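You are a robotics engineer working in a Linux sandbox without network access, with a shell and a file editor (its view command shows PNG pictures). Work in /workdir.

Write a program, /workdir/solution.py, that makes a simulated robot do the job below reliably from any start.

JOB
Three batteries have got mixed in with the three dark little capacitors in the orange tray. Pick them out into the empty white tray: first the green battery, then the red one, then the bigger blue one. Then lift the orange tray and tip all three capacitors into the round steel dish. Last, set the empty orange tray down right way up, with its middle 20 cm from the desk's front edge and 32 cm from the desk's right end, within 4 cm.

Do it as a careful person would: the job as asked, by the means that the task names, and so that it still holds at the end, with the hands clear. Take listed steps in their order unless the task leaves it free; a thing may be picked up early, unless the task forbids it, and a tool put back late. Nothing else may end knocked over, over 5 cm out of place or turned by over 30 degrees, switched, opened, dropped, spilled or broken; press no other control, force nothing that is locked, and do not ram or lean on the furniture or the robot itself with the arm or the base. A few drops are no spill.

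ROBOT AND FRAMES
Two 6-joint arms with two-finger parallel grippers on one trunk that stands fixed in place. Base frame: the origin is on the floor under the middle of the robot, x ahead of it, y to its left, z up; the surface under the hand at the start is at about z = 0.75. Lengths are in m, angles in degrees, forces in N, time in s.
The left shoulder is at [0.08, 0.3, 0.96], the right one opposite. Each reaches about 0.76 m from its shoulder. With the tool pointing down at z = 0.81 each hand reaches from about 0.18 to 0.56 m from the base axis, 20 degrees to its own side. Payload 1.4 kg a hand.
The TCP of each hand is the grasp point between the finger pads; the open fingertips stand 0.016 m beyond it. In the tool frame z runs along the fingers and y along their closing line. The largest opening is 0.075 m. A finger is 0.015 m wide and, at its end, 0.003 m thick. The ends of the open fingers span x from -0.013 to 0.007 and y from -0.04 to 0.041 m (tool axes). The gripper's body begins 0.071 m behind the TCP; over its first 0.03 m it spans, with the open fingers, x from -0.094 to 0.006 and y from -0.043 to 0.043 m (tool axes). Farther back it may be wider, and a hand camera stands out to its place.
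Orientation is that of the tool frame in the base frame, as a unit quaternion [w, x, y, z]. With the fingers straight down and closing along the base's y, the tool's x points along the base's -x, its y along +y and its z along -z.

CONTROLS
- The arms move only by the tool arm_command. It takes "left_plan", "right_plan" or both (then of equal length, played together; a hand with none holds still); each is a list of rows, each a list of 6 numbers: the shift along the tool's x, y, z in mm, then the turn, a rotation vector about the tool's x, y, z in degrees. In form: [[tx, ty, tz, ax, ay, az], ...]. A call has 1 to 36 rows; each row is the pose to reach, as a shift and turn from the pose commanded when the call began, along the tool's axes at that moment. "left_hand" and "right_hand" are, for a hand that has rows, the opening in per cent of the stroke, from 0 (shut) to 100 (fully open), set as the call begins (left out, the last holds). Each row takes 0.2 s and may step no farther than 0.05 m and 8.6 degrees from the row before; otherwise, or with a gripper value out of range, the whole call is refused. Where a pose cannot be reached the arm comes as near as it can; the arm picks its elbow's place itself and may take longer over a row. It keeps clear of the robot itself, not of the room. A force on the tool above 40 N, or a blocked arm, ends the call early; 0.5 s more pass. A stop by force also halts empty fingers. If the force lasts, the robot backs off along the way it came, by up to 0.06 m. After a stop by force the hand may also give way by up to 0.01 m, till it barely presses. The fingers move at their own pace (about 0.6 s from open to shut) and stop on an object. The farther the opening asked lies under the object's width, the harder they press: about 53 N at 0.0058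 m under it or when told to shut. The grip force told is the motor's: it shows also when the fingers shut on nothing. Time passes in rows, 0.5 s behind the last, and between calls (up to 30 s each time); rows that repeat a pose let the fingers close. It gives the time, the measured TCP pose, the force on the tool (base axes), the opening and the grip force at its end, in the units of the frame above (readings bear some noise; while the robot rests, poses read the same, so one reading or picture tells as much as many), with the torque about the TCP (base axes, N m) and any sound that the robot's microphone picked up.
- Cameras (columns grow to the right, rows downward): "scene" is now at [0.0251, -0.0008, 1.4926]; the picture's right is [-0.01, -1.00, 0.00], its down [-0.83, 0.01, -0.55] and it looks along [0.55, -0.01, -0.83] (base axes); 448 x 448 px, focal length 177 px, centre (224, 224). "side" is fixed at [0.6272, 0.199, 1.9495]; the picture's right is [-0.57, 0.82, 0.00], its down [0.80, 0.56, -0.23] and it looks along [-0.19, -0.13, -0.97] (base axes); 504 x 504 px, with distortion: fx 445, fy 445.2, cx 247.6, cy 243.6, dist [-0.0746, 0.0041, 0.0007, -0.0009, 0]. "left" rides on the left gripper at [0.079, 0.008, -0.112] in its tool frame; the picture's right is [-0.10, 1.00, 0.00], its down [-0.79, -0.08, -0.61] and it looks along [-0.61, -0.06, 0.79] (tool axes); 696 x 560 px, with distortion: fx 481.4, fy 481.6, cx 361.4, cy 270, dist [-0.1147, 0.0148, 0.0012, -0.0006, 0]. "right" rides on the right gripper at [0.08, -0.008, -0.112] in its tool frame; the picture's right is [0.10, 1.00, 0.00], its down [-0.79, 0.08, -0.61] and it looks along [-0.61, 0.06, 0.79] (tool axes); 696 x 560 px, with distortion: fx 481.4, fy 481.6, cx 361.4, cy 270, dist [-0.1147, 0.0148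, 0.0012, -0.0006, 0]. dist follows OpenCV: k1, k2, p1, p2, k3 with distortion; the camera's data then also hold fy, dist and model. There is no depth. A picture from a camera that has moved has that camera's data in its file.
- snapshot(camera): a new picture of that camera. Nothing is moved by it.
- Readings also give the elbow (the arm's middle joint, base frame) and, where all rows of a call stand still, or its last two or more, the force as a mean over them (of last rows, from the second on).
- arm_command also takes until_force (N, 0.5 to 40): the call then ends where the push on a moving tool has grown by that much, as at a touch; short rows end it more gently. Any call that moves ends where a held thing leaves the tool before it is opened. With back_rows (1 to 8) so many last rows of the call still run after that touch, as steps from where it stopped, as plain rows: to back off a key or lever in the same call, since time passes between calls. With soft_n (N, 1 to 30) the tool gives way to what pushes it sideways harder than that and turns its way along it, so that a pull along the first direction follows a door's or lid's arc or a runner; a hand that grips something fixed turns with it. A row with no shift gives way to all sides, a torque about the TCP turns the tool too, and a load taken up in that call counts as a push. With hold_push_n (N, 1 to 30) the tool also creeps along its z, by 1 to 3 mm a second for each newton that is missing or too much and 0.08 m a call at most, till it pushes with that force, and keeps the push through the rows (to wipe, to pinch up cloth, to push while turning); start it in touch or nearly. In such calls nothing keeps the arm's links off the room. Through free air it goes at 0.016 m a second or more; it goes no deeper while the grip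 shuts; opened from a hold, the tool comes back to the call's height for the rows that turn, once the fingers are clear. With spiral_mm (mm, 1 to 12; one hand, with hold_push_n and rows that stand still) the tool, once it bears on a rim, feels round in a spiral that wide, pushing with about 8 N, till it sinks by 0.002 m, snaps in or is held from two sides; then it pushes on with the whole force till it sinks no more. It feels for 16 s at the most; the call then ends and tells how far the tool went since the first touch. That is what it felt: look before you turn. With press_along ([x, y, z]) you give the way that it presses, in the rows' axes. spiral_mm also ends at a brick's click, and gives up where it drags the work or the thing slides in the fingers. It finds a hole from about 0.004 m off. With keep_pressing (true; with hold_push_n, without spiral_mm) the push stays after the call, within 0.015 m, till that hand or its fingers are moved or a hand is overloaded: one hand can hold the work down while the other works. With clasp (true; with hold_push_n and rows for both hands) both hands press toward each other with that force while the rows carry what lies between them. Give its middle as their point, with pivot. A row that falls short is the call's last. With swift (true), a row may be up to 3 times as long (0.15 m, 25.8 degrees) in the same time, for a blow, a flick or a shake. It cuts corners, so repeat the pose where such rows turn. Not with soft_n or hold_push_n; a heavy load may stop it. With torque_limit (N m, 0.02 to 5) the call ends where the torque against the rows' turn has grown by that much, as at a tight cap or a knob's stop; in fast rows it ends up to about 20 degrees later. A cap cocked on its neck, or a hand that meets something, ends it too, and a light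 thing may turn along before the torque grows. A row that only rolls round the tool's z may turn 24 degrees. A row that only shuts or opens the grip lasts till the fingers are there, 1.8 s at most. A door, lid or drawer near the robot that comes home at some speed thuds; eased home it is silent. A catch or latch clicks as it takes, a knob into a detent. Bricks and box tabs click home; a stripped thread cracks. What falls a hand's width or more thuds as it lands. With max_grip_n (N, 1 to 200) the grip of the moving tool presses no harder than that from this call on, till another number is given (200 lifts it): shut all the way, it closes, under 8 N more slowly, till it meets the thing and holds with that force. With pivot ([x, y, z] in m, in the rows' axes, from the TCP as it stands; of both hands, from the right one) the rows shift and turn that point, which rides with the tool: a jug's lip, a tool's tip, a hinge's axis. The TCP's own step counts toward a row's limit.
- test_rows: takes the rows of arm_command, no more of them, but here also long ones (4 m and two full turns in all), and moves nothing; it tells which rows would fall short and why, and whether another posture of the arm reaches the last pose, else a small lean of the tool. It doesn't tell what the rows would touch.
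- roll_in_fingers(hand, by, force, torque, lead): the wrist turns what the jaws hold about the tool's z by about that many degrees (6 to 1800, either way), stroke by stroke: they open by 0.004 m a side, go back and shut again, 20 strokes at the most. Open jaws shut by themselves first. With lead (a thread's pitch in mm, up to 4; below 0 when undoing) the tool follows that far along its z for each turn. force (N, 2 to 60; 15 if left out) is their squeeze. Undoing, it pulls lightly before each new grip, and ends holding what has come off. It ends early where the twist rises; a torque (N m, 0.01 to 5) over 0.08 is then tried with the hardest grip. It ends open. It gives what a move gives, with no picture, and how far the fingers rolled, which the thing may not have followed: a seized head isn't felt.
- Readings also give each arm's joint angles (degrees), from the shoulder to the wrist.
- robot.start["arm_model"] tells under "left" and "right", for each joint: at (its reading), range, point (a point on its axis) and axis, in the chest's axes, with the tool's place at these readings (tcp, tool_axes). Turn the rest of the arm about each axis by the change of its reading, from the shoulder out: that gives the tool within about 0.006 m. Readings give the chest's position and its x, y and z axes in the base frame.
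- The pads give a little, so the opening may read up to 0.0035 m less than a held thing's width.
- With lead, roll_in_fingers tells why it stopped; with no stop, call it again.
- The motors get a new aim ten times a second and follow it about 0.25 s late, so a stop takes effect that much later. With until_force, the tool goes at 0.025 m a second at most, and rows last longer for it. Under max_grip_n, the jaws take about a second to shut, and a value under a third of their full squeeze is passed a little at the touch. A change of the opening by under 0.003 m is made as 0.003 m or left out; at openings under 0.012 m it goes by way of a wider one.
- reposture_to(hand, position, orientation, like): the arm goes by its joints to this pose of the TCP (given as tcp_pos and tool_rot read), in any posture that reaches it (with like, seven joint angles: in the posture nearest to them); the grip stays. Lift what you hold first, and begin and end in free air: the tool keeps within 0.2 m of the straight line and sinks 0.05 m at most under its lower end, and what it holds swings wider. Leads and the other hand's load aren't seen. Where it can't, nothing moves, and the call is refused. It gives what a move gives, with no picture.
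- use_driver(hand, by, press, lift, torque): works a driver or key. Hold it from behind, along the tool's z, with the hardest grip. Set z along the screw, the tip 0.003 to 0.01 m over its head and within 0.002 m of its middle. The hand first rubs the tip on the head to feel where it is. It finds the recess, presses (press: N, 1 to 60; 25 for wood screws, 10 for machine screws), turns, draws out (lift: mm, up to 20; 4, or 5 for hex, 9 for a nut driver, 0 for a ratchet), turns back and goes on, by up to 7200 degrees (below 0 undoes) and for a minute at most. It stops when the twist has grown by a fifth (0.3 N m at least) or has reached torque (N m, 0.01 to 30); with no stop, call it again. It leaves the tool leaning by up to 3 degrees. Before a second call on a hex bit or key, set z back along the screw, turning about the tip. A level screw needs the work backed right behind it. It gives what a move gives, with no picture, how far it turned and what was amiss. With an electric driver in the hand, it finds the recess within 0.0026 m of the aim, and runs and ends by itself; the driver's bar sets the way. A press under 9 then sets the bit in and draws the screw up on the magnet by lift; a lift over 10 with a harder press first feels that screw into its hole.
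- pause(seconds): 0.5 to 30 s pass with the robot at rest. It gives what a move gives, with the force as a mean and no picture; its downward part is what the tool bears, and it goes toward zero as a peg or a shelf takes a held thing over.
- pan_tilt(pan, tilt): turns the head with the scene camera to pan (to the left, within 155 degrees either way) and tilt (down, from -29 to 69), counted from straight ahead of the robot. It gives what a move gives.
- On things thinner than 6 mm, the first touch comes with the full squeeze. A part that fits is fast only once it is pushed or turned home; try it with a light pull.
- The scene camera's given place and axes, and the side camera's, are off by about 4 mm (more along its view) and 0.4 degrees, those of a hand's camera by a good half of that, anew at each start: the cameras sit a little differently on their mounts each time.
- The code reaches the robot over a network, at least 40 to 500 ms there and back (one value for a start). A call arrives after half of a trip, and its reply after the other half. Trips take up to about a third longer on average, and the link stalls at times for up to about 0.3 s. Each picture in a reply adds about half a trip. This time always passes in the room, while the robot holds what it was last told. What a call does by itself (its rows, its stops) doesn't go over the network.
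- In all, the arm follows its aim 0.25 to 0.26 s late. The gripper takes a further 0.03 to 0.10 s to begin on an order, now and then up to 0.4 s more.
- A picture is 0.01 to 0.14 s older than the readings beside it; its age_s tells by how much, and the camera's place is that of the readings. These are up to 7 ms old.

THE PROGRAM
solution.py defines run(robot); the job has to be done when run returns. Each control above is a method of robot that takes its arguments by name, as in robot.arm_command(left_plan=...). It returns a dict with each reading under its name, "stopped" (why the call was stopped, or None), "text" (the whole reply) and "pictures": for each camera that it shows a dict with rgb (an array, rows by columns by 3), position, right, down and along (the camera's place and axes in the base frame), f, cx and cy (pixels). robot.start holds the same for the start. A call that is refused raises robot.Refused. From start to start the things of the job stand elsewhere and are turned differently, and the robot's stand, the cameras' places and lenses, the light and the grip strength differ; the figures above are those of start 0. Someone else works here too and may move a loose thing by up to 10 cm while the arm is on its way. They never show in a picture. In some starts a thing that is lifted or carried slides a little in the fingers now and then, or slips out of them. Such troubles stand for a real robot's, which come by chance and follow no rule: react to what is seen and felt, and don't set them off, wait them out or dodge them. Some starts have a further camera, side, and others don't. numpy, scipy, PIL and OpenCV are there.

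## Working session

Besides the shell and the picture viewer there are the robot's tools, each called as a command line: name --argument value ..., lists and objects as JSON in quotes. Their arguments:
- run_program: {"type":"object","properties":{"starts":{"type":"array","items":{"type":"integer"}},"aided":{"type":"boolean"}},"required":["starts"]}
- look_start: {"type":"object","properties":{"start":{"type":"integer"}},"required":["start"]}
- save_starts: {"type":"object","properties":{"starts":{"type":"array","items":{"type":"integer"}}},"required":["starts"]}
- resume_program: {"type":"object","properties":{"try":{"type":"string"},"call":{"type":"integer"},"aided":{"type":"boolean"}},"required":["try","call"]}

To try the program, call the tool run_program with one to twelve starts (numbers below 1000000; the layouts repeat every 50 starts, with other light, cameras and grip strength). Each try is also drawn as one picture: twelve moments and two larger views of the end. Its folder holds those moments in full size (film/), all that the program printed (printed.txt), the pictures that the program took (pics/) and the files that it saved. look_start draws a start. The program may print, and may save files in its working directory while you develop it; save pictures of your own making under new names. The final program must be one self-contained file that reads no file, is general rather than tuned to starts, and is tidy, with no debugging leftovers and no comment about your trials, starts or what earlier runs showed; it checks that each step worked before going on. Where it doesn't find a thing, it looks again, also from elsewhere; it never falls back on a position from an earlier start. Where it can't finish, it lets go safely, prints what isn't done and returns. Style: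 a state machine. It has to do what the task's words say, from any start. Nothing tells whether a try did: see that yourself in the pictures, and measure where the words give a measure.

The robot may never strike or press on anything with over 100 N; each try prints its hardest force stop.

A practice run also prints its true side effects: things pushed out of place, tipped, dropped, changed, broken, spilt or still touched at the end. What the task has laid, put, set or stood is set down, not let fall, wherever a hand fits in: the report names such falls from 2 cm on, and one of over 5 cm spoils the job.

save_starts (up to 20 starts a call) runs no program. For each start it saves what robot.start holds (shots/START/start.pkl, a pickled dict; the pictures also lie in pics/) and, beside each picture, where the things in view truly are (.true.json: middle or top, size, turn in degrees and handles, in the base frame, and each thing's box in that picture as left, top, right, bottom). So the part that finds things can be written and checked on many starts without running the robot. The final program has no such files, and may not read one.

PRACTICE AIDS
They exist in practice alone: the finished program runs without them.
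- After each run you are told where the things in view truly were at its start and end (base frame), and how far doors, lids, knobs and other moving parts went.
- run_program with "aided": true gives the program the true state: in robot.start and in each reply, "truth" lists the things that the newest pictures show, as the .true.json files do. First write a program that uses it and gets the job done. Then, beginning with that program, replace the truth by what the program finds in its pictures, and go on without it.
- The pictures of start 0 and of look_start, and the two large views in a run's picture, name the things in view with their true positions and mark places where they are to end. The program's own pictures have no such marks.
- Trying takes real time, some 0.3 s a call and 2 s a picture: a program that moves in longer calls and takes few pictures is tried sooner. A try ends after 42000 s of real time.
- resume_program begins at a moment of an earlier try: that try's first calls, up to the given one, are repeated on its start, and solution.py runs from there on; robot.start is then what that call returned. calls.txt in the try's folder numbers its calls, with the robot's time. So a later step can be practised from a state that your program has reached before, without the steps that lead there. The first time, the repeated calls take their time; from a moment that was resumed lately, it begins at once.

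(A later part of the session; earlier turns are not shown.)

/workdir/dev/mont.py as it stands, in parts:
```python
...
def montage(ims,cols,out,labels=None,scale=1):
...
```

run_program --starts '[339,340,341,342,343,344,345]'

```text
start 339: the program ran to its end; ended at 275 s after 168 calls; force stops 0; side effects: none; picture: runs/056_start339/film.png
truly, at the start (base frame, m): small battery middle [0.555, 0.19, 0.759], turned 0.0 degrees; battery tray middle [0.567, 0.365, 0.758], turned -172.0 degrees; small battery middle [0.555, 0.15, 0.759], turned 0.0 degrees; aa battery middle [0.555, 0.11, 0.761], turned 0.0 degrees; capacitor tray middle [0.57, 0.15, 0.76], turned -90.0 degrees; steel parts dish middle [0.531, -0.039, 0.771], turned 110.0 degrees; capacitor middle [0.605, 0.199, 0.759], turned -90.0 degrees; capacitor middle [0.605, 0.114, 0.76], turned -90.0 degrees; bare desk strip top [0.53, 0.02, 0.75], turned -90.0 degrees; power resistor middle [0.736, -0.358, 0.758], turned -84.0 degrees; glass fuse middle [0.742, -0.252, 0.757], turned -98.0 degrees; power resistor middle [0.78, -0.36, 0.758], turned -89.0 degrees; blown fuse middle [0.782, -0.254, 0.757], turned -88.0 degrees; parts tray middle [0.785, -0.32, 0.758], turned -92.0 degrees; precision screwdriver middle [0.773, -0.471, 0.756], turned -6.0 degrees; precision screwdriver middle [0.783, -0.504, 0.756], turned 3.0 degrees
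truly, at the end (base frame, m): small battery middle [0.56, 0.397, 0.759], turned 1.0 degrees; battery tray middle [0.567, 0.365, 0.758], turned -172.0 degrees; small battery middle [0.565, 0.364, 0.759], turned 1.0 degrees; aa battery middle [0.554, 0.335, 0.761], turned 1.0 degrees; capacitor tray middle [0.598, -0.243, 0.76], turned -92.0 degrees; steel parts dish middle [0.531, -0.039, 0.771], turned 110.0 degrees; capacitor middle [0.518, -0.011, 0.769], turned -157.0 degrees; capacitor middle [0.573, -0.025, 0.77], turned 126.0 degrees; bare desk strip top [0.53, 0.02, 0.75], turned -90.0 degrees
Trouble: the orange tray has been moved
The job is done.

start 340: the program ran to its end; ended at 226 s after 138 calls; force stops 0; side effects: none; picture: runs/056_start340/film.png
truly, at the start (base frame, m): small battery middle [0.555, 0.24, 0.759], turned 0.0 degrees; battery tray middle [0.578, 0.4, 0.758], turned -171.0 degrees; small battery middle [0.555, 0.2, 0.759], turned 0.0 degrees; aa battery middle [0.555, 0.16, 0.761], turned 0.0 degrees; capacitor tray middle [0.57, 0.2, 0.76], turned -90.0 degrees; steel parts dish middle [0.557, 0.018, 0.771], turned 0.0 degrees; capacitor middle [0.605, 0.249, 0.759], turned -90.0 degrees; capacitor middle [0.608, 0.209, 0.758], turned -90.0 degrees; capacitor middle [0.605, 0.164, 0.76], turned -90.0 degrees; bare desk strip top [0.53, 0.07, 0.75], turned -90.0 degrees; power resistor middle [0.736, -0.308, 0.758], turned -84.0 degrees; glass fuse middle [0.742, -0.202, 0.757], turned -98.0 degrees; precision screwdriver middle [0.773, -0.421, 0.756], turned -6.0 degrees; case screw middle [0.752, 0.158, 0.756], turned 50.0 degrees; power resistor middle [0.78, -0.31, 0.758], turned -89.0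 degrees; parts tray middle [0.785, -0.27, 0.758], turned -92.0 degrees
truly, at the end (base frame, m): small battery middle [0.574, 0.432, 0.759], turned -3.0 degrees; battery tray middle [0.578, 0.4, 0.758], turned -171.0 degrees; small battery middle [0.573, 0.399, 0.759], turned -2.0 degrees; aa battery middle [0.571, 0.366, 0.761], turned -3.0 degrees; capacitor tray middle [0.601, -0.181, 0.76], turned -88.0 degrees; steel parts dish middle [0.557, 0.018, 0.771], turned 0.0 degrees; capacitor middle [0.544, 0.062, 0.769], turned 179.0 degrees; capacitor middle [0.543, 0.031, 0.768], turned -169.0 degrees; capacitor middle [0.571, 0.051, 0.77], turned -65.0 degrees; bare desk strip top [0.53, 0.07, 0.75], turned -90.0 degrees
The job is done.

start 341: the program ran to its end; ended at 152 s after 104 calls; force stops 0; side effects: none; picture: runs/056_start341/film.png
truly, at the start (base frame, m): small battery middle [0.455, 0.24, 0.759], turned 0.0 degrees; battery tray middle [0.473, 0.463, 0.758], turned -80.0 degrees; small battery middle [0.455, 0.2, 0.759], turned 0.0 degrees; aa battery middle [0.455, 0.16, 0.761], turned 0.0 degrees; capacitor tray middle [0.47, 0.2, 0.76], turned -90.0 degrees; steel parts dish middle [0.472, 0.003, 0.771], turned 10.0 degrees; capacitor middle [0.505, 0.249, 0.759], turned -90.0 degrees; capacitor middle [0.505, 0.164, 0.76], turned -90.0 degrees; bare desk strip top [0.43, 0.07, 0.75], turned -90.0 degrees; power resistor middle [0.636, -0.308, 0.758], turned -84.0 degrees; glass fuse middle [0.642, -0.202, 0.757], turned -98.0 degrees; precision screwdriver middle [0.673, -0.421, 0.756], turned -6.0 degrees; power resistor middle [0.68, -0.31, 0.758], turned -89.0 degrees; parts tray middle [0.685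, -0.27, 0.758], turned -92.0 degrees; blown fuse middle [0.682, -0.204, 0.757], turned -88.0 degrees; precision screwdriver middle [0.683, -0.454, 0.756], turned 3.0 degrees
truly, at the end (base frame, m): small battery middle [0.471, 0.498, 0.759], turned 2.0 degrees; battery tray middle [0.474, 0.463, 0.758], turned -80.0 degrees; small battery middle [0.473, 0.464, 0.759], turned 0.0 degrees; aa battery middle [0.466, 0.435, 0.761], turned 1.0 degrees; capacitor tray middle [0.493, -0.177, 0.76], turned -75.0 degrees; steel parts dish middle [0.472, 0.003, 0.771], turned 10.0 degrees; capacitor middle [0.423, 0.024, 0.783], turned 44.0 degrees; capacitor middle [0.491, 0.0, 0.768], turned 106.0 degrees; capacitor middle [0.53, 0.019, 0.783], turned -150.0 degrees; bare desk strip top [0.43, 0.07, 0.75], turned -90.0 degrees; plastic jug middle [0.534, 0.737, 0.818], turned -10.0 degrees; computer power button middle [0.605, 0.597, 1.121], slid to -0.0 (shut 0.0, open 0.002)
truly, parts that move: computer power button slides from 0 (shut) to 2 (open) mm: -0 at the start, -0 to -0 on the way, -0 at the end
The job is done.

start 342: the program ran to its end; ended at 273 s after 145 calls; force stops 0; side effects: none; picture: runs/056_start342/film.png
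truly, at the start (base frame, m): small battery middle [0.505, 0.14, 0.759], turned 0.0 degrees; battery tray middle [0.517, 0.264, 0.758], turned 90.0 degrees; small battery middle [0.505, 0.1, 0.759], turned 0.0 degrees; aa battery middle [0.505, 0.06, 0.761], turned 0.0 degrees; capacitor tray middle [0.52, 0.1, 0.76], turned -90.0 degrees; steel parts dish middle [0.448, -0.093, 0.771], turned 172.0 degrees; capacitor middle [0.555, 0.149, 0.759], turned -90.0 degrees; capacitor middle [0.555, 0.064, 0.76], turned -90.0 degrees; bare desk strip top [0.48, -0.03, 0.75], turned -90.0 degrees; power resistor middle [0.686, -0.408, 0.758], turned -84.0 degrees; blown fuse middle [0.732, -0.304, 0.757], turned -88.0 degrees; parts tray middle [0.735, -0.37, 0.758], turned -92.0 degrees; power resistor middle [0.73, -0.41, 0.758], turned -89.0 degrees; precision screwdriver middle [0.723, -0.521, 0.756], turned -6.0 degrees; glass fuse middle [0.772, -0.305, 0.757], turned -78.0 degrees; plastic jug middle [0.584, 0.637, 0.818], turned -10.0 degrees
truly, at the end (base frame, m): small battery middle [0.515, 0.297, 0.759], turned -2.0 degrees; battery tray middle [0.517, 0.264, 0.758], turned 91.0 degrees; small battery middle [0.511, 0.263, 0.759], turned -2.0 degrees; aa battery middle [0.499, 0.229, 0.761], turned -2.0 degrees; capacitor tray middle [0.547, -0.269, 0.76], turned -120.0 degrees; steel parts dish middle [0.448, -0.093, 0.771], turned 172.0 degrees; capacitor middle [0.438, -0.101, 0.769], turned -53.0 degrees; capacitor middle [0.445, -0.091, 0.768], turned 140.0 degrees; capacitor middle [0.409, -0.07, 0.77], turned 55.0 degrees; bare desk strip top [0.48, -0.03, 0.75], turned -90.0 degrees; plastic jug middle [0.584, 0.637, 0.818], turned -10.0 degrees
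Trouble: the orange tray has been moved
The job is done.

start 343: the program ran to its end; ended at 198 s after 128 calls; force stops 0; side effects: none; picture: runs/056_start343/film.png
truly, at the start (base frame, m): small battery middle [0.455, 0.19, 0.759], turned 0.0 degrees; battery tray middle [0.463, 0.368, 0.758], turned 4.0 degrees; small battery middle [0.455, 0.15, 0.759], turned 0.0 degrees; aa battery middle [0.455, 0.11, 0.761], turned 0.0 degrees; capacitor tray middle [0.47, 0.15, 0.76], turned -90.0 degrees; steel parts dish middle [0.468, -0.052, 0.771], turned -177.0 degrees; capacitor middle [0.505, 0.199, 0.759], turned -90.0 degrees; capacitor middle [0.505, 0.114, 0.76], turned -90.0 degrees; bare desk strip top [0.43, 0.02, 0.75], turned -90.0 degrees; power resistor middle [0.636, -0.358, 0.758], turned -84.0 degrees; glass fuse middle [0.642, -0.252, 0.757], turned -98.0 degrees; blown fuse middle [0.682, -0.254, 0.757], turned -88.0 degrees; power resistor middle [0.68, -0.36, 0.758], turned -89.0 degrees; parts tray middle [0.685, -0.32, 0.758], turned -92.0 degrees; precision screwdriver middle [0.673, -0.471, 0.756], turned -6.0 degrees; glass fuse middle [0.722, -0.255, 0.757], turned -78.0 degrees
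truly, at the end (base frame, m): small battery middle [0.462, 0.4, 0.759], turned -4.0 degrees; battery tray middle [0.464, 0.368, 0.758], turned 4.0 degrees; small battery middle [0.46, 0.366, 0.759], turned -3.0 degrees; aa battery middle [0.453, 0.335, 0.761], turned -3.0 degrees; capacitor tray middle [0.499, -0.233, 0.76], turned -90.0 degrees; steel parts dish middle [0.468, -0.052, 0.771], turned -177.0 degrees; capacitor middle [0.453, 0.0, 0.769], turned -161.0 degrees; capacitor middle [0.448, -0.014, 0.768], turned 34.0 degrees; capacitor middle [0.476, -0.004, 0.77], turned -3.0 degrees; bare desk strip top [0.43, 0.02, 0.75], turned -90.0 degrees; plastic jug middle [0.534, 0.687, 0.818], turned -10.0 degrees; computer power button middle [0.605, 0.547, 1.121], slid to -0.0 (shut 0.0, open 0.002)
truly, parts that move: computer power button slides from 0 (shut) to 2 (open) mm: -0 at the start, -0 to -0 on the way, -0 at the end
The job is done.

start 344: the program ran to its end; ended at 209 s after 135 calls; force stops 0; side effects: none; picture: runs/056_start344/film.png
truly, at the start (base frame, m): small battery middle [0.505, 0.19, 0.759], turned 0.0 degrees; battery tray middle [0.505, 0.354, 0.758], turned -42.0 degrees; small battery middle [0.505, 0.15, 0.759], turned 0.0 degrees; aa battery middle [0.505, 0.11, 0.761], turned 0.0 degrees; capacitor tray middle [0.52, 0.15, 0.76], turned -90.0 degrees; steel parts dish middle [0.537, -0.026, 0.771], turned 176.0 degrees; capacitor middle [0.555, 0.199, 0.759], turned -90.0 degrees; capacitor middle [0.555, 0.114, 0.76], turned -90.0 degrees; bare desk strip top [0.48, 0.02, 0.75], turned -90.0 degrees; power resistor middle [0.686, -0.358, 0.758], turned -84.0 degrees; glass fuse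 middle [0.692, -0.252, 0.757], turned -98.0 degrees; power resistor middle [0.73, -0.36, 0.758], turned -89.0 degrees; blown fuse middle [0.732, -0.254, 0.757], turned -88.0 degrees; parts tray middle [0.735, -0.32, 0.758], turned -92.0 degrees; precision screwdriver middle [0.723, -0.471, 0.756], turned -6.0 degrees; case screw middle [0.702, 0.108, 0.756], turned 50.0 degrees
truly, at the end (base frame, m): small battery middle [0.51, 0.387, 0.759], turned 2.0 degrees; battery tray middle [0.505, 0.354, 0.758], turned -42.0 degrees; small battery middle [0.499, 0.355, 0.759], turned 1.0 degrees; aa battery middle [0.495, 0.322, 0.761], turned 2.0 degrees; capacitor tray middle [0.55, -0.241, 0.76], turned -87.0 degrees; steel parts dish middle [0.537, -0.026, 0.771], turned 176.0 degrees; capacitor middle [0.517, 0.01, 0.769], turned 117.0 degrees; capacitor middle [0.537, -0.004, 0.768], turned -140.0 degrees; capacitor middle [0.565, 0.007, 0.77], turned -14.0 degrees; bare desk strip top [0.48, 0.02, 0.75], turned -90.0 degrees
The job is done.

start 345: the program ran to its end; ended at 228 s after 135 calls; force stops 0; side effects: none; picture: runs/056_start345/film.png
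truly, at the start (base frame, m): small battery middle [0.505, 0.19, 0.759], turned 0.0 degrees; battery tray middle [0.547, 0.383, 0.758], turned 1.0 degrees; small battery middle [0.505, 0.15, 0.759], turned 0.0 degrees; aa battery middle [0.505, 0.11, 0.761], turned 0.0 degrees; capacitor tray middle [0.52, 0.15, 0.76], turned -90.0 degrees; steel parts dish middle [0.5, -0.065, 0.771], turned -1.0 degrees; capacitor middle [0.555, 0.199, 0.759], turned -90.0 degrees; capacitor middle [0.555, 0.114, 0.76], turned -90.0 degrees; bare desk strip top [0.48, 0.02, 0.75], turned -90.0 degrees; power resistor middle [0.686, -0.358, 0.758], turned -84.0 degrees; glass fuse middle [0.692, -0.252, 0.757], turned -98.0 degrees; power resistor middle [0.73, -0.36, 0.758], turned -89.0 degrees; blown fuse middle [0.732, -0.254, 0.757], turned -88.0 degrees; parts tray middle [0.735, -0.32, 0.758], turned -92.0 degrees; precision screwdriver middle [0.723, -0.471, 0.756], turned -6.0 degrees; precision screwdriver middle [0.733, -0.504, 0.756], turned 3.0 degrees
truly, at the end (base frame, m): small battery middle [0.548, 0.414, 0.759], turned 2.0 degrees; battery tray middle [0.55, 0.383, 0.758], turned 1.0 degrees; small battery middle [0.547, 0.385, 0.759], turned 2.0 degrees; aa battery middle [0.544, 0.352, 0.761], turned 2.0 degrees; capacitor tray middle [0.556, -0.25, 0.76], turned -76.0 degrees; steel parts dish middle [0.508, -0.074, 0.771], turned 2.0 degrees; capacitor middle [0.512, -0.053, 0.769], turned 120.0 degrees; capacitor middle [0.496, -0.086, 0.768], turned 131.0 degrees; capacitor middle [0.536, -0.067, 0.77], turned -15.0 degrees; bare desk strip top [0.48, 0.02, 0.75], turned -90.0 degrees
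truly, parts that move: computer power button slides from 0 (shut) to 2 (open) mm: -0 at the start, -0 to -0 on the way, -0 at the end
The job is done.
```

```bash
cd /workdir; for r in 055_start334 055_start335 056_start339; do echo "== $r"; ls runs/$r; ls runs/$r/pics | grep png | tail -14; tail -25 runs/$r/printed.txt; done; cmp solution.py dev/clean_052.py && echo same
```

```text
== 055_start334
calls.txt
film
film.png
pics
printed.txt
solution.py
075_left.png
077_left.png
085_left.png
089_right.png
091_right.png
093_right.png
109_right.png
110_scene.png
112_scene.png
120_right.png
128_right.png
131_right.png
133_scene.png
134_scene.png
The job is done.
== 055_start335
calls.txt
film
film.png
pics
printed.txt
solution.py
156_scene.png
158_left.png
160_left.png
176_left.png
178_left.png
186_left.png
188_scene.png
190_right.png
192_right.png
206_right.png
209_right.png
217_right.png
219_scene.png
220_scene.png
Trouble: the fingers missed the blue battery
Trouble: the orange tray has been moved
The job is done.
== 056_start339
calls.txt
film
film.png
pics
printed.txt
solution.py
142_scene.png
144_left.png
147_left.png
157_left.png
159_left.png
167_left.png
169_scene.png
171_right.png
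173_right.png
185_right.png
188_right.png
195_right.png
197_scene.png
198_scene.png
Trouble: the orange tray has been moved
The job is done.
same
```

```bash
cd /workdir; cat dev/mont.py; tail -40 runs/055_start334/calls.txt | cut -c1-160
```

```text
import sys,cv2,numpy as np
def montage(ims,cols,out,labels=None,scale=1):
    h=max(i.shape[0] for i in ims); w=max(i.shape[1] for i in ims)
    rows=(len(ims)+cols-1)//cols
    M=np.zeros((rows*h,cols*w,3),np.uint8)
    for k,i in enumerate(ims):
        i=i.copy()
        if labels: cv2.putText(i,str(labels[k]),(5,18),0,0.6,(0,255,255),2)
        M[k//cols*h:k//cols*h+i.shape[0],k%cols*w:k%cols*w+i.shape[1]]=i
    if scale!=1: M=cv2.resize(M,None,fx=scale,fy=scale,interpolation=cv2.INTER_AREA if scale<1 else cv2.INTER_CUBIC)
    cv2.imwrite(out,M)
if __name__=='__main__':
    out,cols,scale=sys.argv[1],int(sys.argv[2]),float(sys.argv[3])
    fs=sys.argv[4:]
    montage([cv2.imread(f) for f in fs],cols,out,[f.replace('/pics','').replace('.png','')[-26:] for f in fs],scale)
72 99.3 s arm_command
73 99.4 s snapshot
74 101.8 s arm_command
75 101.9 s snapshot
76 104.0 s arm_command
77 104.0 s snapshot
78 105.7 s arm_command
79 107.4 s arm_command
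80 108.4 s arm_command
81 109.3 s arm_command
82 110.3 s arm_command
83 111.2 s arm_command
84 112.2 s arm_command
85 113.1 s arm_command
86 114.1 s arm_command
87 115.7 s arm_command
88 117.2 s arm_command
89 118.8 s arm_command
90 118.8 s snapshot
91 119.0 s snapshot
92 124.7 s arm_command
93 124.7 s snapshot
94 132.6 s arm_command
95 134.5 s arm_command
96 136.7 s arm_command
97 140.3 s arm_command
98 145.1 s arm_command
99 145.2 s snapshot
100 146.6 s arm_command
101 148.4 s arm_command
102 149.4 s arm_command
103 150.9 s arm_command
104 152.5 s arm_command
105 154.3 s arm_command
106 154.4 s snapshot
107 156.9 s arm_command
108 156.9 s snapshot
109 160.2 s arm_command
110 160.3 s snapshot
111 160.7 s snapshot
```

```bash
cd /workdir/dev; python3 mont.py m1.png 3 0.75 ../runs/055_start334/pics/{120,128,131}_right.png ../runs/055_start335/pics/{206,209,217}_right.png ../runs/056_start339/pics/{185,188,195}_right.png; ls ../runs/055_start334/film ../runs/056_start339/film
```

```text
../runs/055_start334/film:
00_0s.png
01_12s.png
02_24s.png
03_44s.png
04_63s.png
05_74s.png
06_92s.png
07_106s.png
08_119s.png
09_140s.png
10_157s.png
11_161s.png

../runs/056_start339/film:
00_0s.png
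01_17s.png
02_33s.png
03_56s.png
04_73s.png
05_97s.png
06_117s.png
07_144s.png
08_172s.png
09_210s.png
10_245s.png
11_275s.png
```

View /workdir/dev/m1.png

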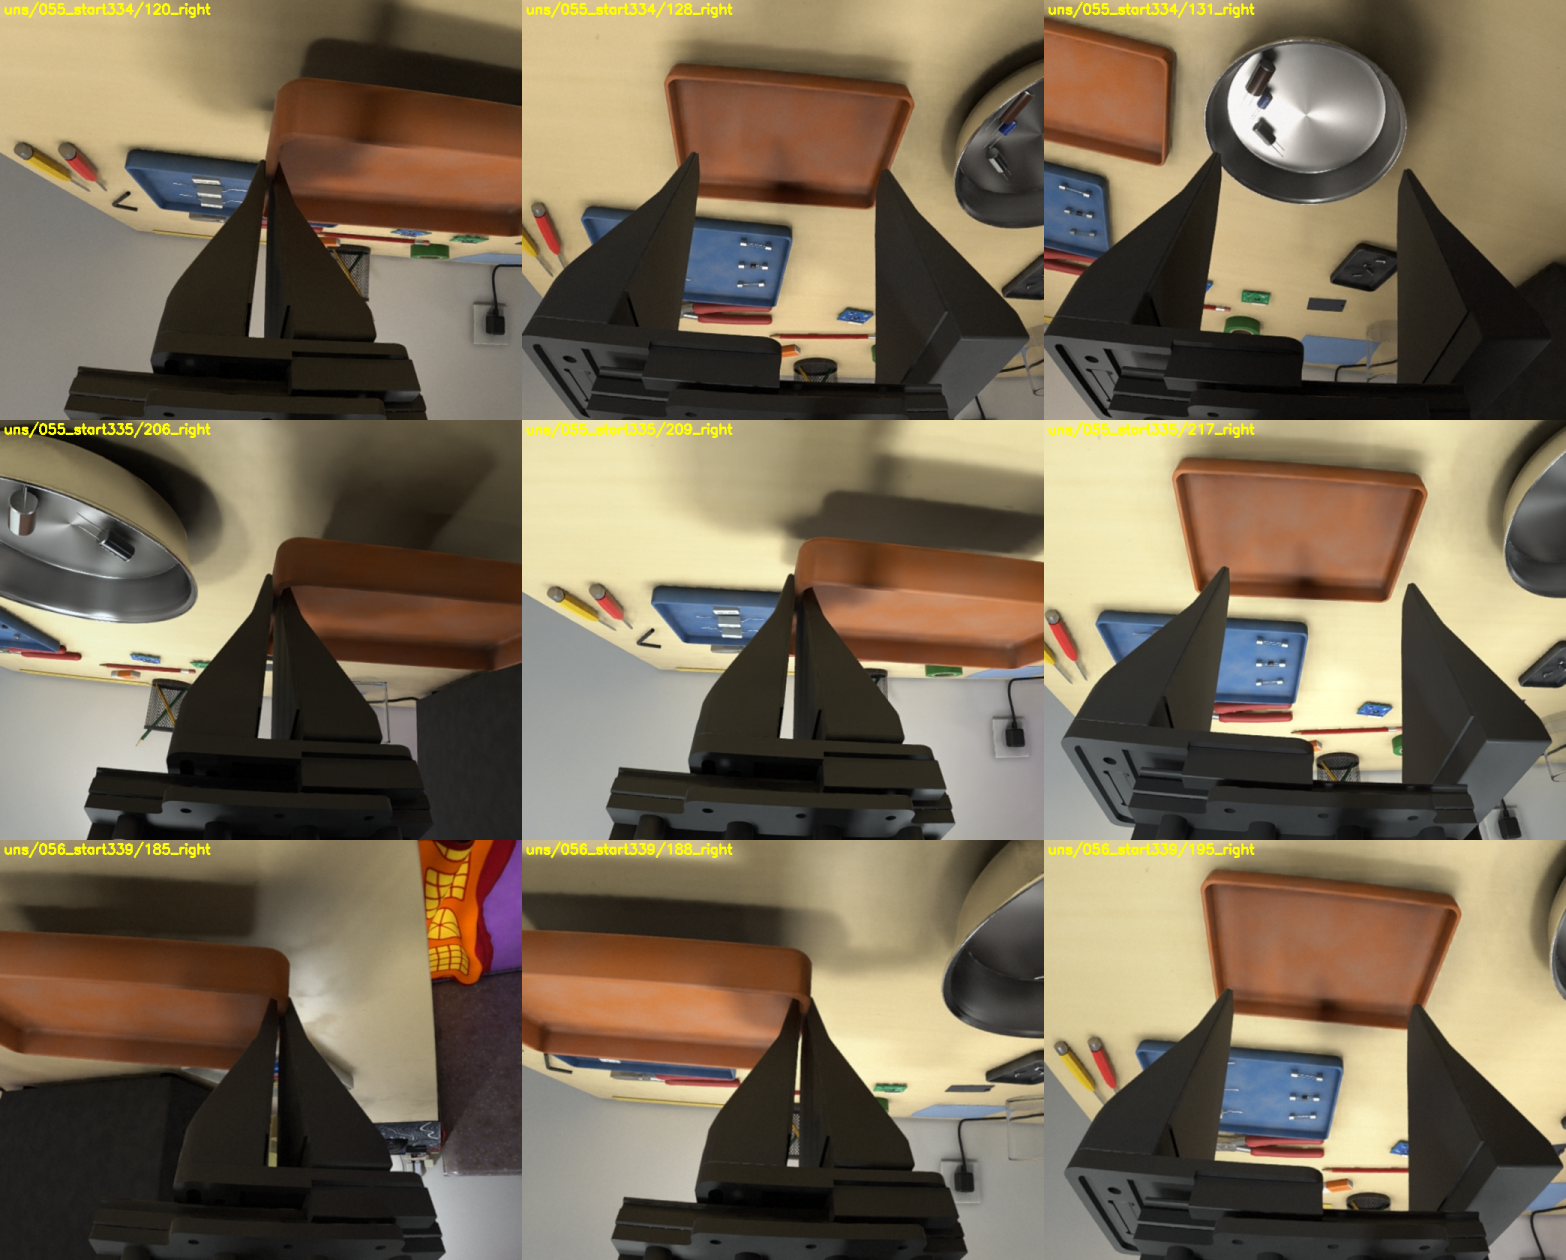

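View /workdir/runs/055_start335/film.png

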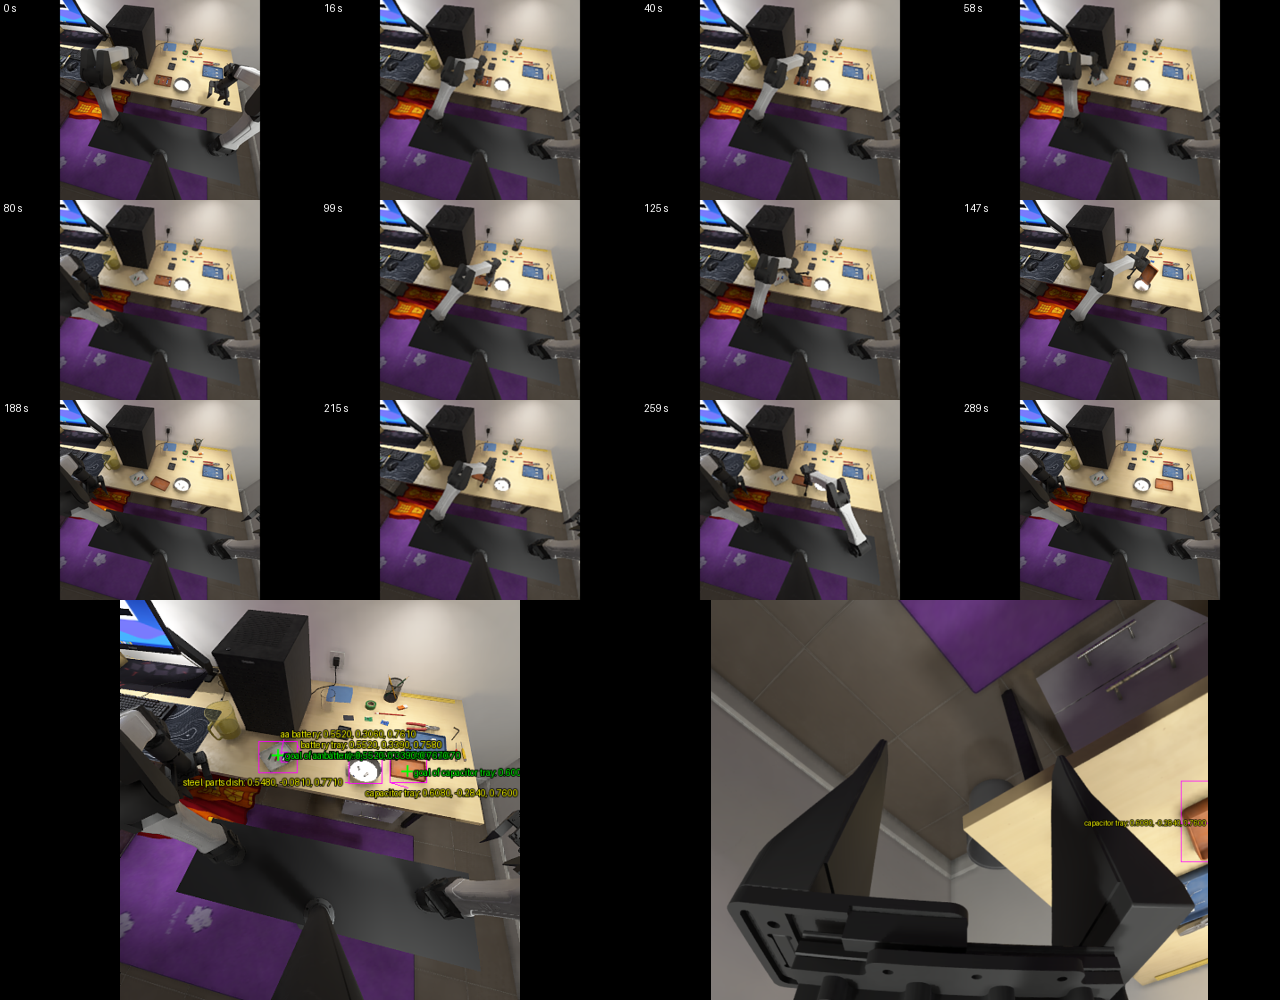

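View /workdir/runs/056_start339/film.png

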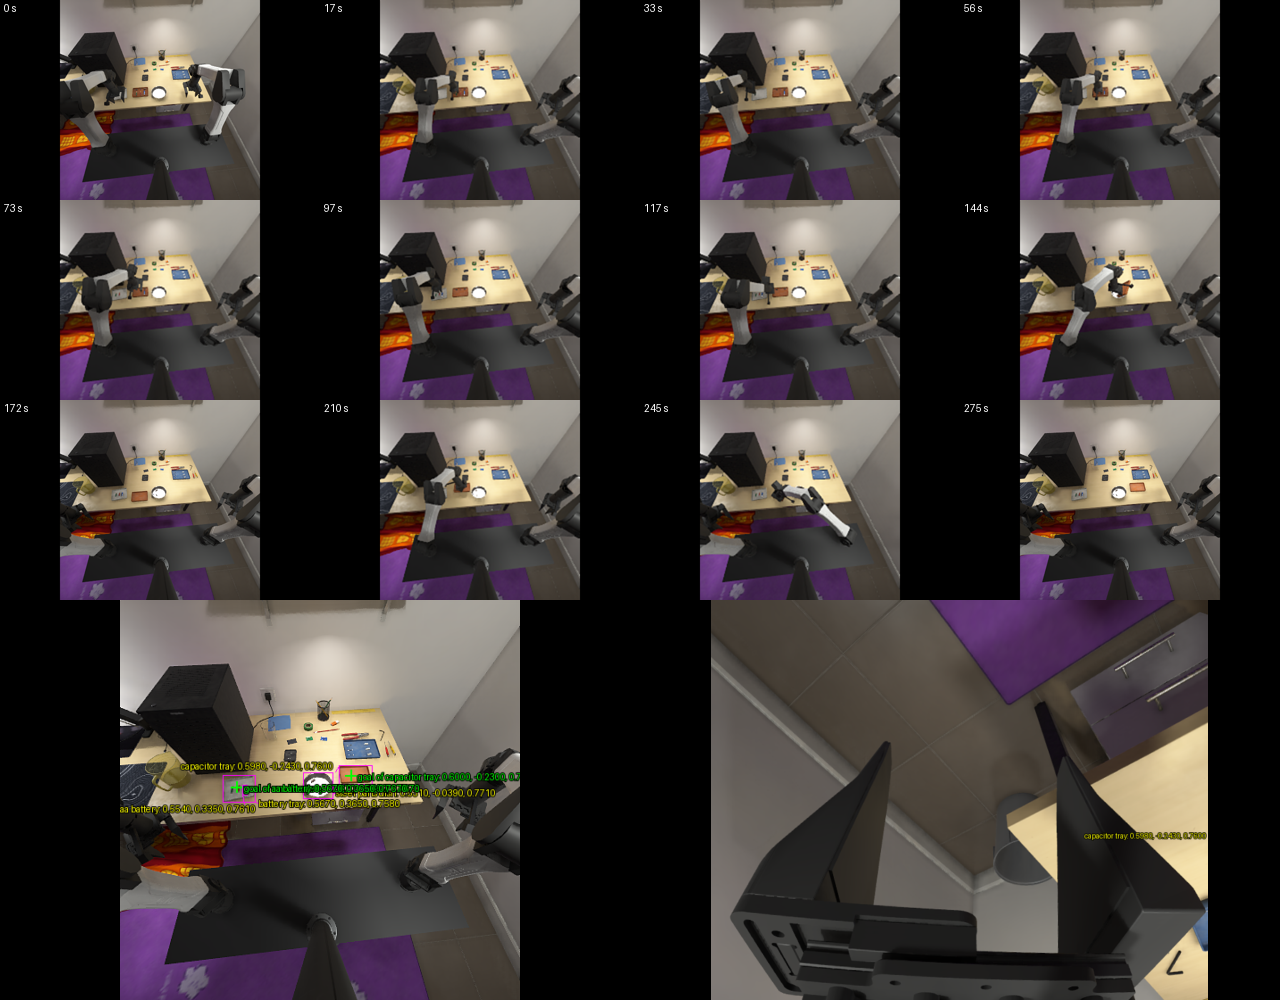

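```bash
cd /workdir; tail -22 runs/055_start335/calls.txt; echo; tail -22 runs/056_start339/calls.txt; ls runs/055_start335/pics | tail -30; ls runs/056_start339/pics | tail -30
```

```text
167 260.4 s arm_command
168 261.4 s arm_command
169 262.4 s arm_command
170 263.4 s arm_command
171 264.3 s arm_command
172 265.9 s arm_command
173 267.5 s arm_command
174 269.0 s arm_command
175 269.1 s snapshot
176 275.0 s arm_command
177 275.1 s snapshot
178 276.5 s arm_command
179 278.3 s arm_command
180 279.3 s arm_command
181 280.3 s arm_command
182 281.8 s arm_command
183 283.4 s arm_command
184 285.1 s arm_command
185 285.1 s snapshot
186 288.3 s arm_command
187 288.3 s snapshot
188 288.9 s snapshot

147 245.2 s arm_command
148 246.3 s arm_command
149 247.4 s arm_command
150 248.4 s arm_command
151 249.5 s arm_command
152 250.5 s arm_command
153 252.2 s arm_command
154 253.8 s arm_command
155 255.5 s arm_command
156 255.6 s snapshot
157 261.2 s arm_command
158 261.4 s snapshot
159 263.0 s arm_command
160 264.9 s arm_command
161 265.9 s arm_command
162 267.6 s arm_command
163 269.2 s arm_command
164 271.0 s arm_command
165 271.1 s snapshot
166 274.5 s arm_command
167 274.6 s snapshot
168 275.3 s snapshot
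151_right.json
151_right.png
156_scene.json
156_scene.png
158_left.json
158_left.png
160_left.json
160_left.png
176_left.json
176_left.png
178_left.json
178_left.png
186_left.json
186_left.png
188_scene.json
188_scene.png
190_right.json
190_right.png
192_right.json
192_right.png
206_right.json
206_right.png
209_right.json
209_right.png
217_right.json
217_right.png
219_scene.json
219_scene.png
220_scene.json
220_scene.png
137_right.json
137_right.png
142_scene.json
142_scene.png
144_left.json
144_left.png
147_left.json
147_left.png
157_left.json
157_left.png
159_left.json
159_left.png
167_left.json
167_left.png
169_scene.json
169_scene.png
171_right.json
171_right.png
173_right.json
173_right.png
185_right.json
185_right.png
188_right.json
188_right.png
195_right.json
195_right.png
197_scene.json
197_scene.png
198_scene.json
198_scene.png
```

```bash
cd /workdir/dev; ls ../runs/055_start335/pics/*.png | tail -24 | xargs -n1 basename | tr '\n' ' '; echo; ls ../runs/056_start339/pics/*.png | tail -24 | xargs -n1 basename | tr '\n' ' '
python3 mont.py m1.png 3 0.75 ../runs/055_start335/pics/{151_right,158_left,160_left,190_right,192_right,186_left}.png
python3 mont.py m2.png 3 0.75 ../runs/056_start339/pics/{137_right,144_left,147_left,171_right,173_right,167_left}.png
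```

```text
110_left.png 123_left.png 124_scene.png 128_scene.png 135_left.png 143_left.png 145_left.png 147_scene.png 149_right.png 151_right.png 156_scene.png 158_left.png 160_left.png 176_left.png 178_left.png 186_left.png 188_scene.png 190_right.png 192_right.png 206_right.png 209_right.png 217_right.png 219_scene.png 220_scene.png 
095_left.png 109_left.png 110_scene.png 112_scene.png 121_left.png 129_left.png 131_left.png 133_scene.png 135_right.png 137_right.png 142_scene.png 144_left.png 147_left.png 157_left.png 159_left.png 167_left.png 169_scene.png 171_right.png 173_right.png 185_right.png 188_right.png 195_right.png 197_scene.png 198_scene.png 
```

View /workdir/dev/m1.png

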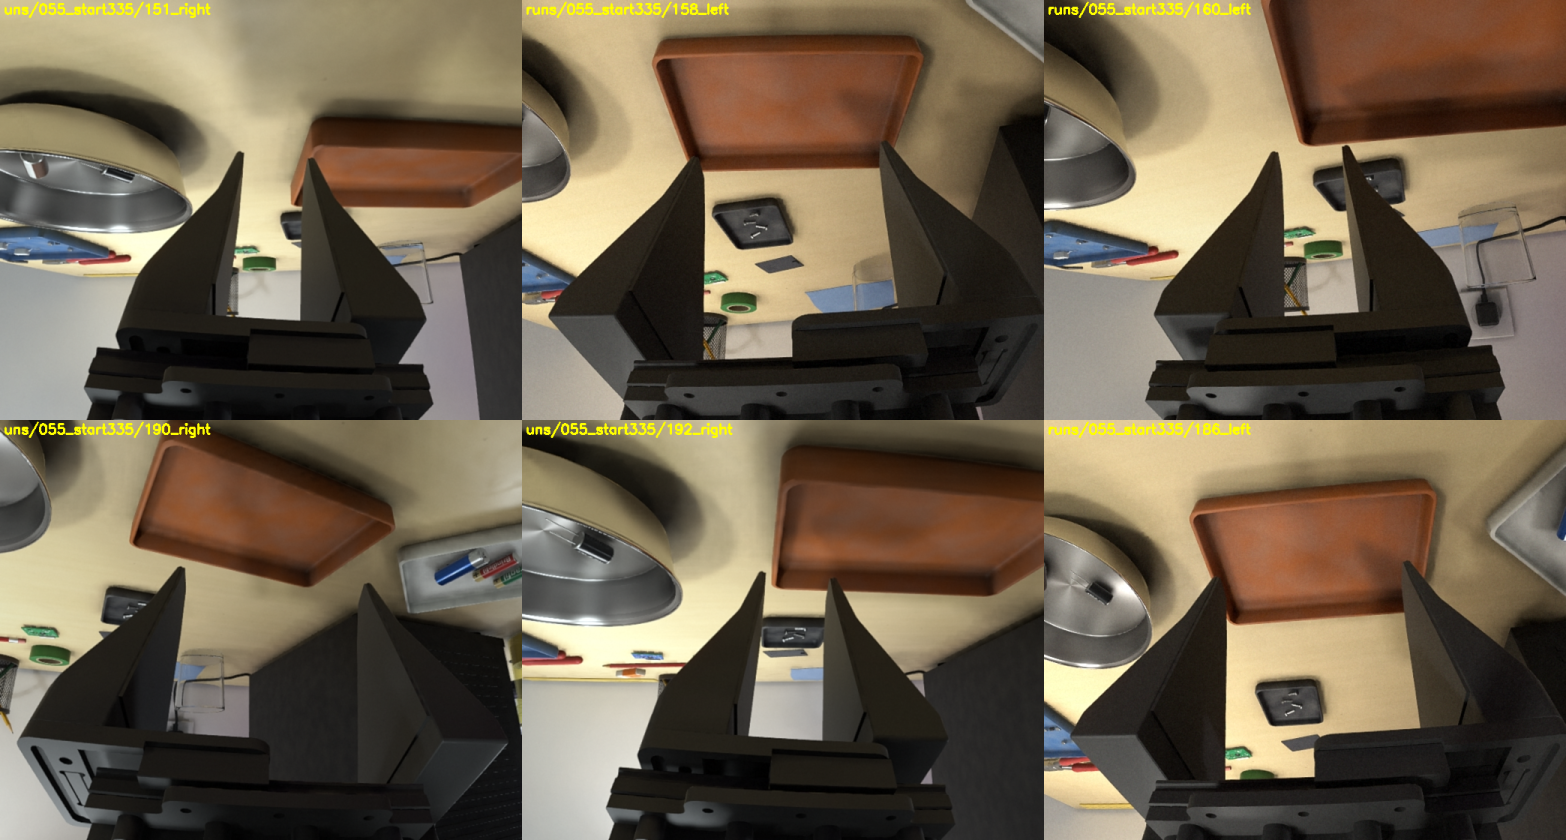

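View /workdir/dev/m2.png

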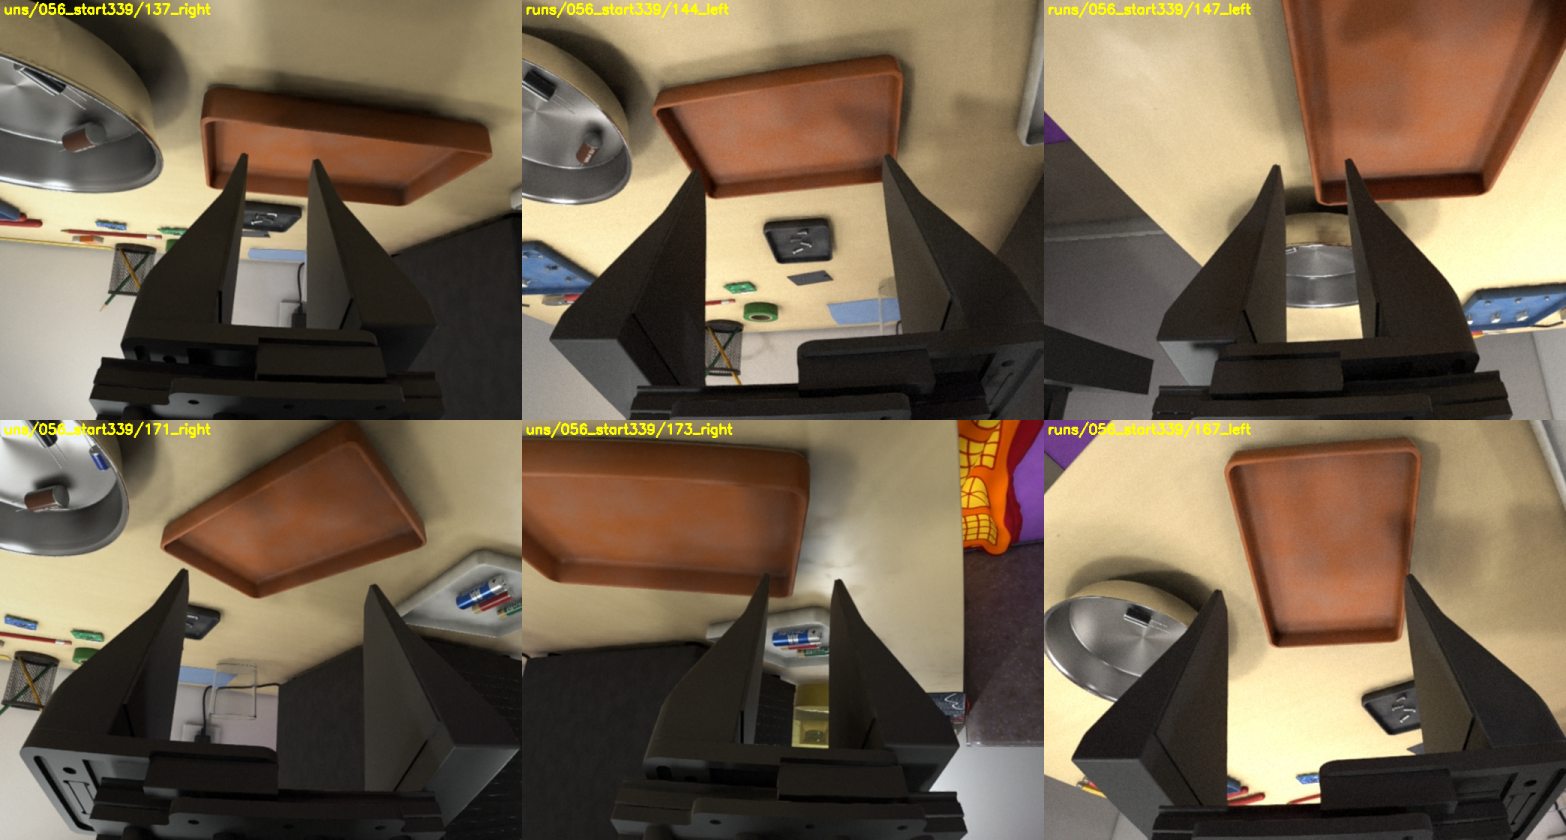

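```bash
cd /workdir/dev; cat > chk335.py <<'E'
import cv2,numpy as np
from mont import montage
P='../runs/055_start335/pics/'
ims=[];lab=[]
for n in ['143_left','145_left','149_right']:
    ims.append(cv2.resize(cv2.imread(P+n+'.png'),(560,450)));lab.append(n)
for n in ['188_scene','219_scene','220_scene']:
    im=cv2.imread(P+n+'.png')
    ims.append(cv2.resize(im[165:215,243:305],(560,450),interpolation=cv2.INTER_CUBIC));lab.append(n)
montage(ims,3,'m1.png',lab)
E
python3 chk335.py
```

```text
(no output)
```

View /workdir/dev/m1.png

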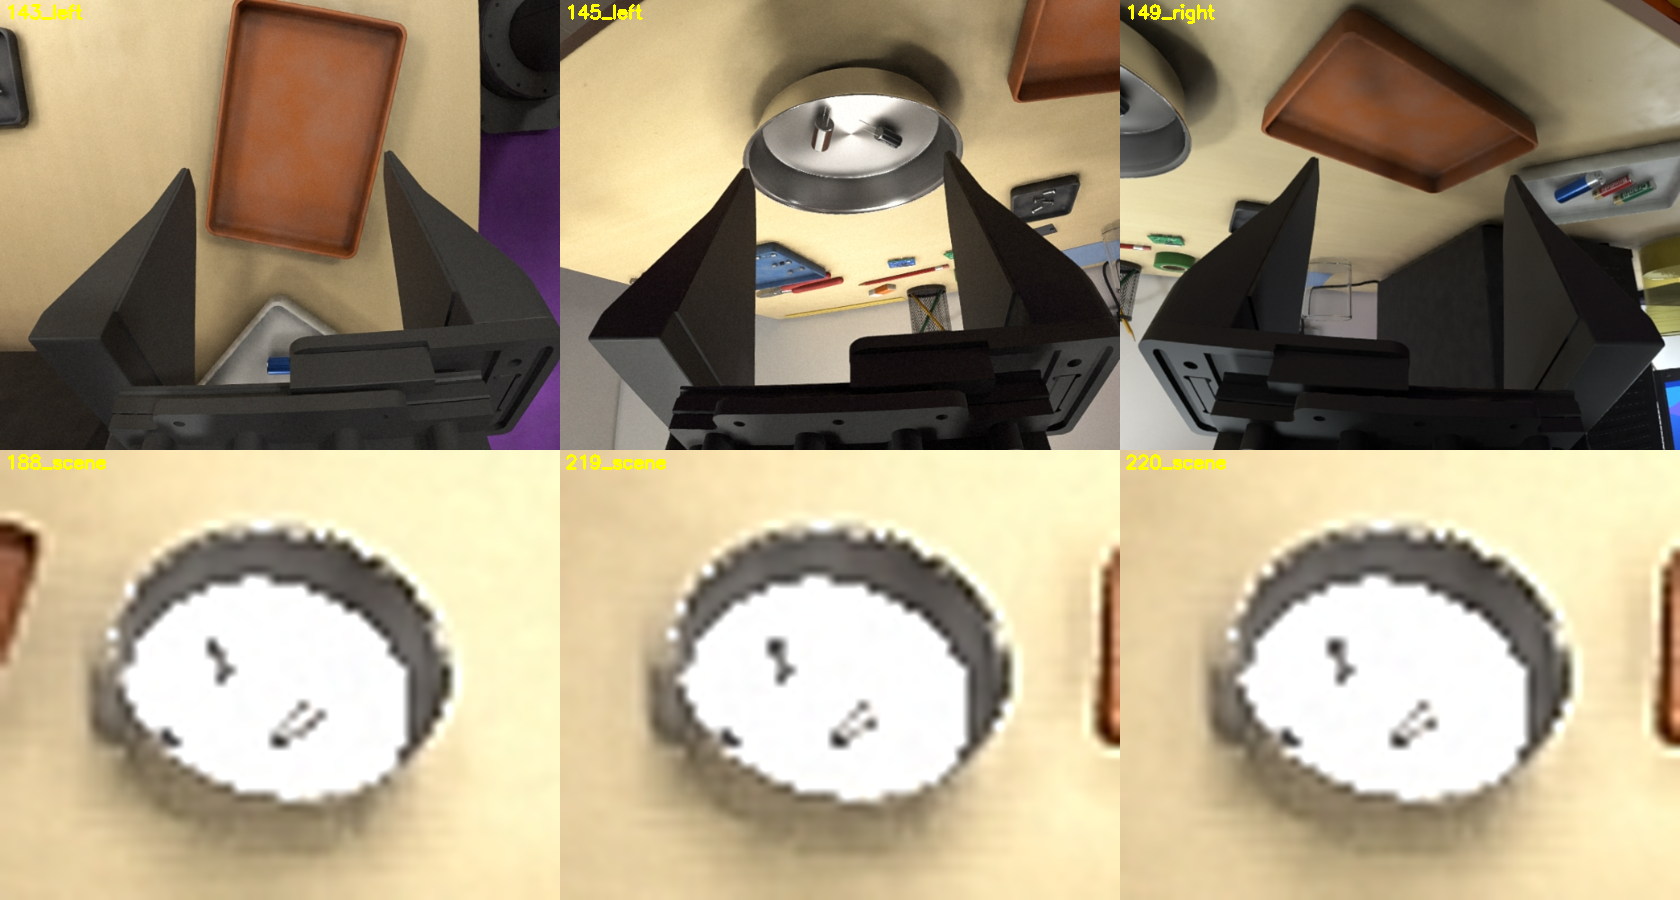

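```bash
cd /workdir/dev; cat > chk335.py <<'E'
import cv2,numpy as np
from mont import montage
P='../runs/055_start335/pics/'
def c(n,x0,y0,w,h,g=1.6):
    im=cv2.imread(P+n+'.png')[y0:y0+h,x0:x0+w].astype(float)*g
    return cv2.resize(np.clip(im,0,255).astype(np.uint8),(520,520*h//w),interpolation=cv2.INTER_CUBIC)
ims=[c('149_right',0,60,130,150),c('145_left',300,80,200,200,1),c('190_right',0,20,130,150),c('176_left',0,0,696,560,1),c('178_left',0,0,696,560,1),c('135_left',0,0,696,560,1)]
montage(ims,3,'m1.png',['149','145','190','176','178','135'])
E
python3 chk335.py
```

```text
(no output)
```

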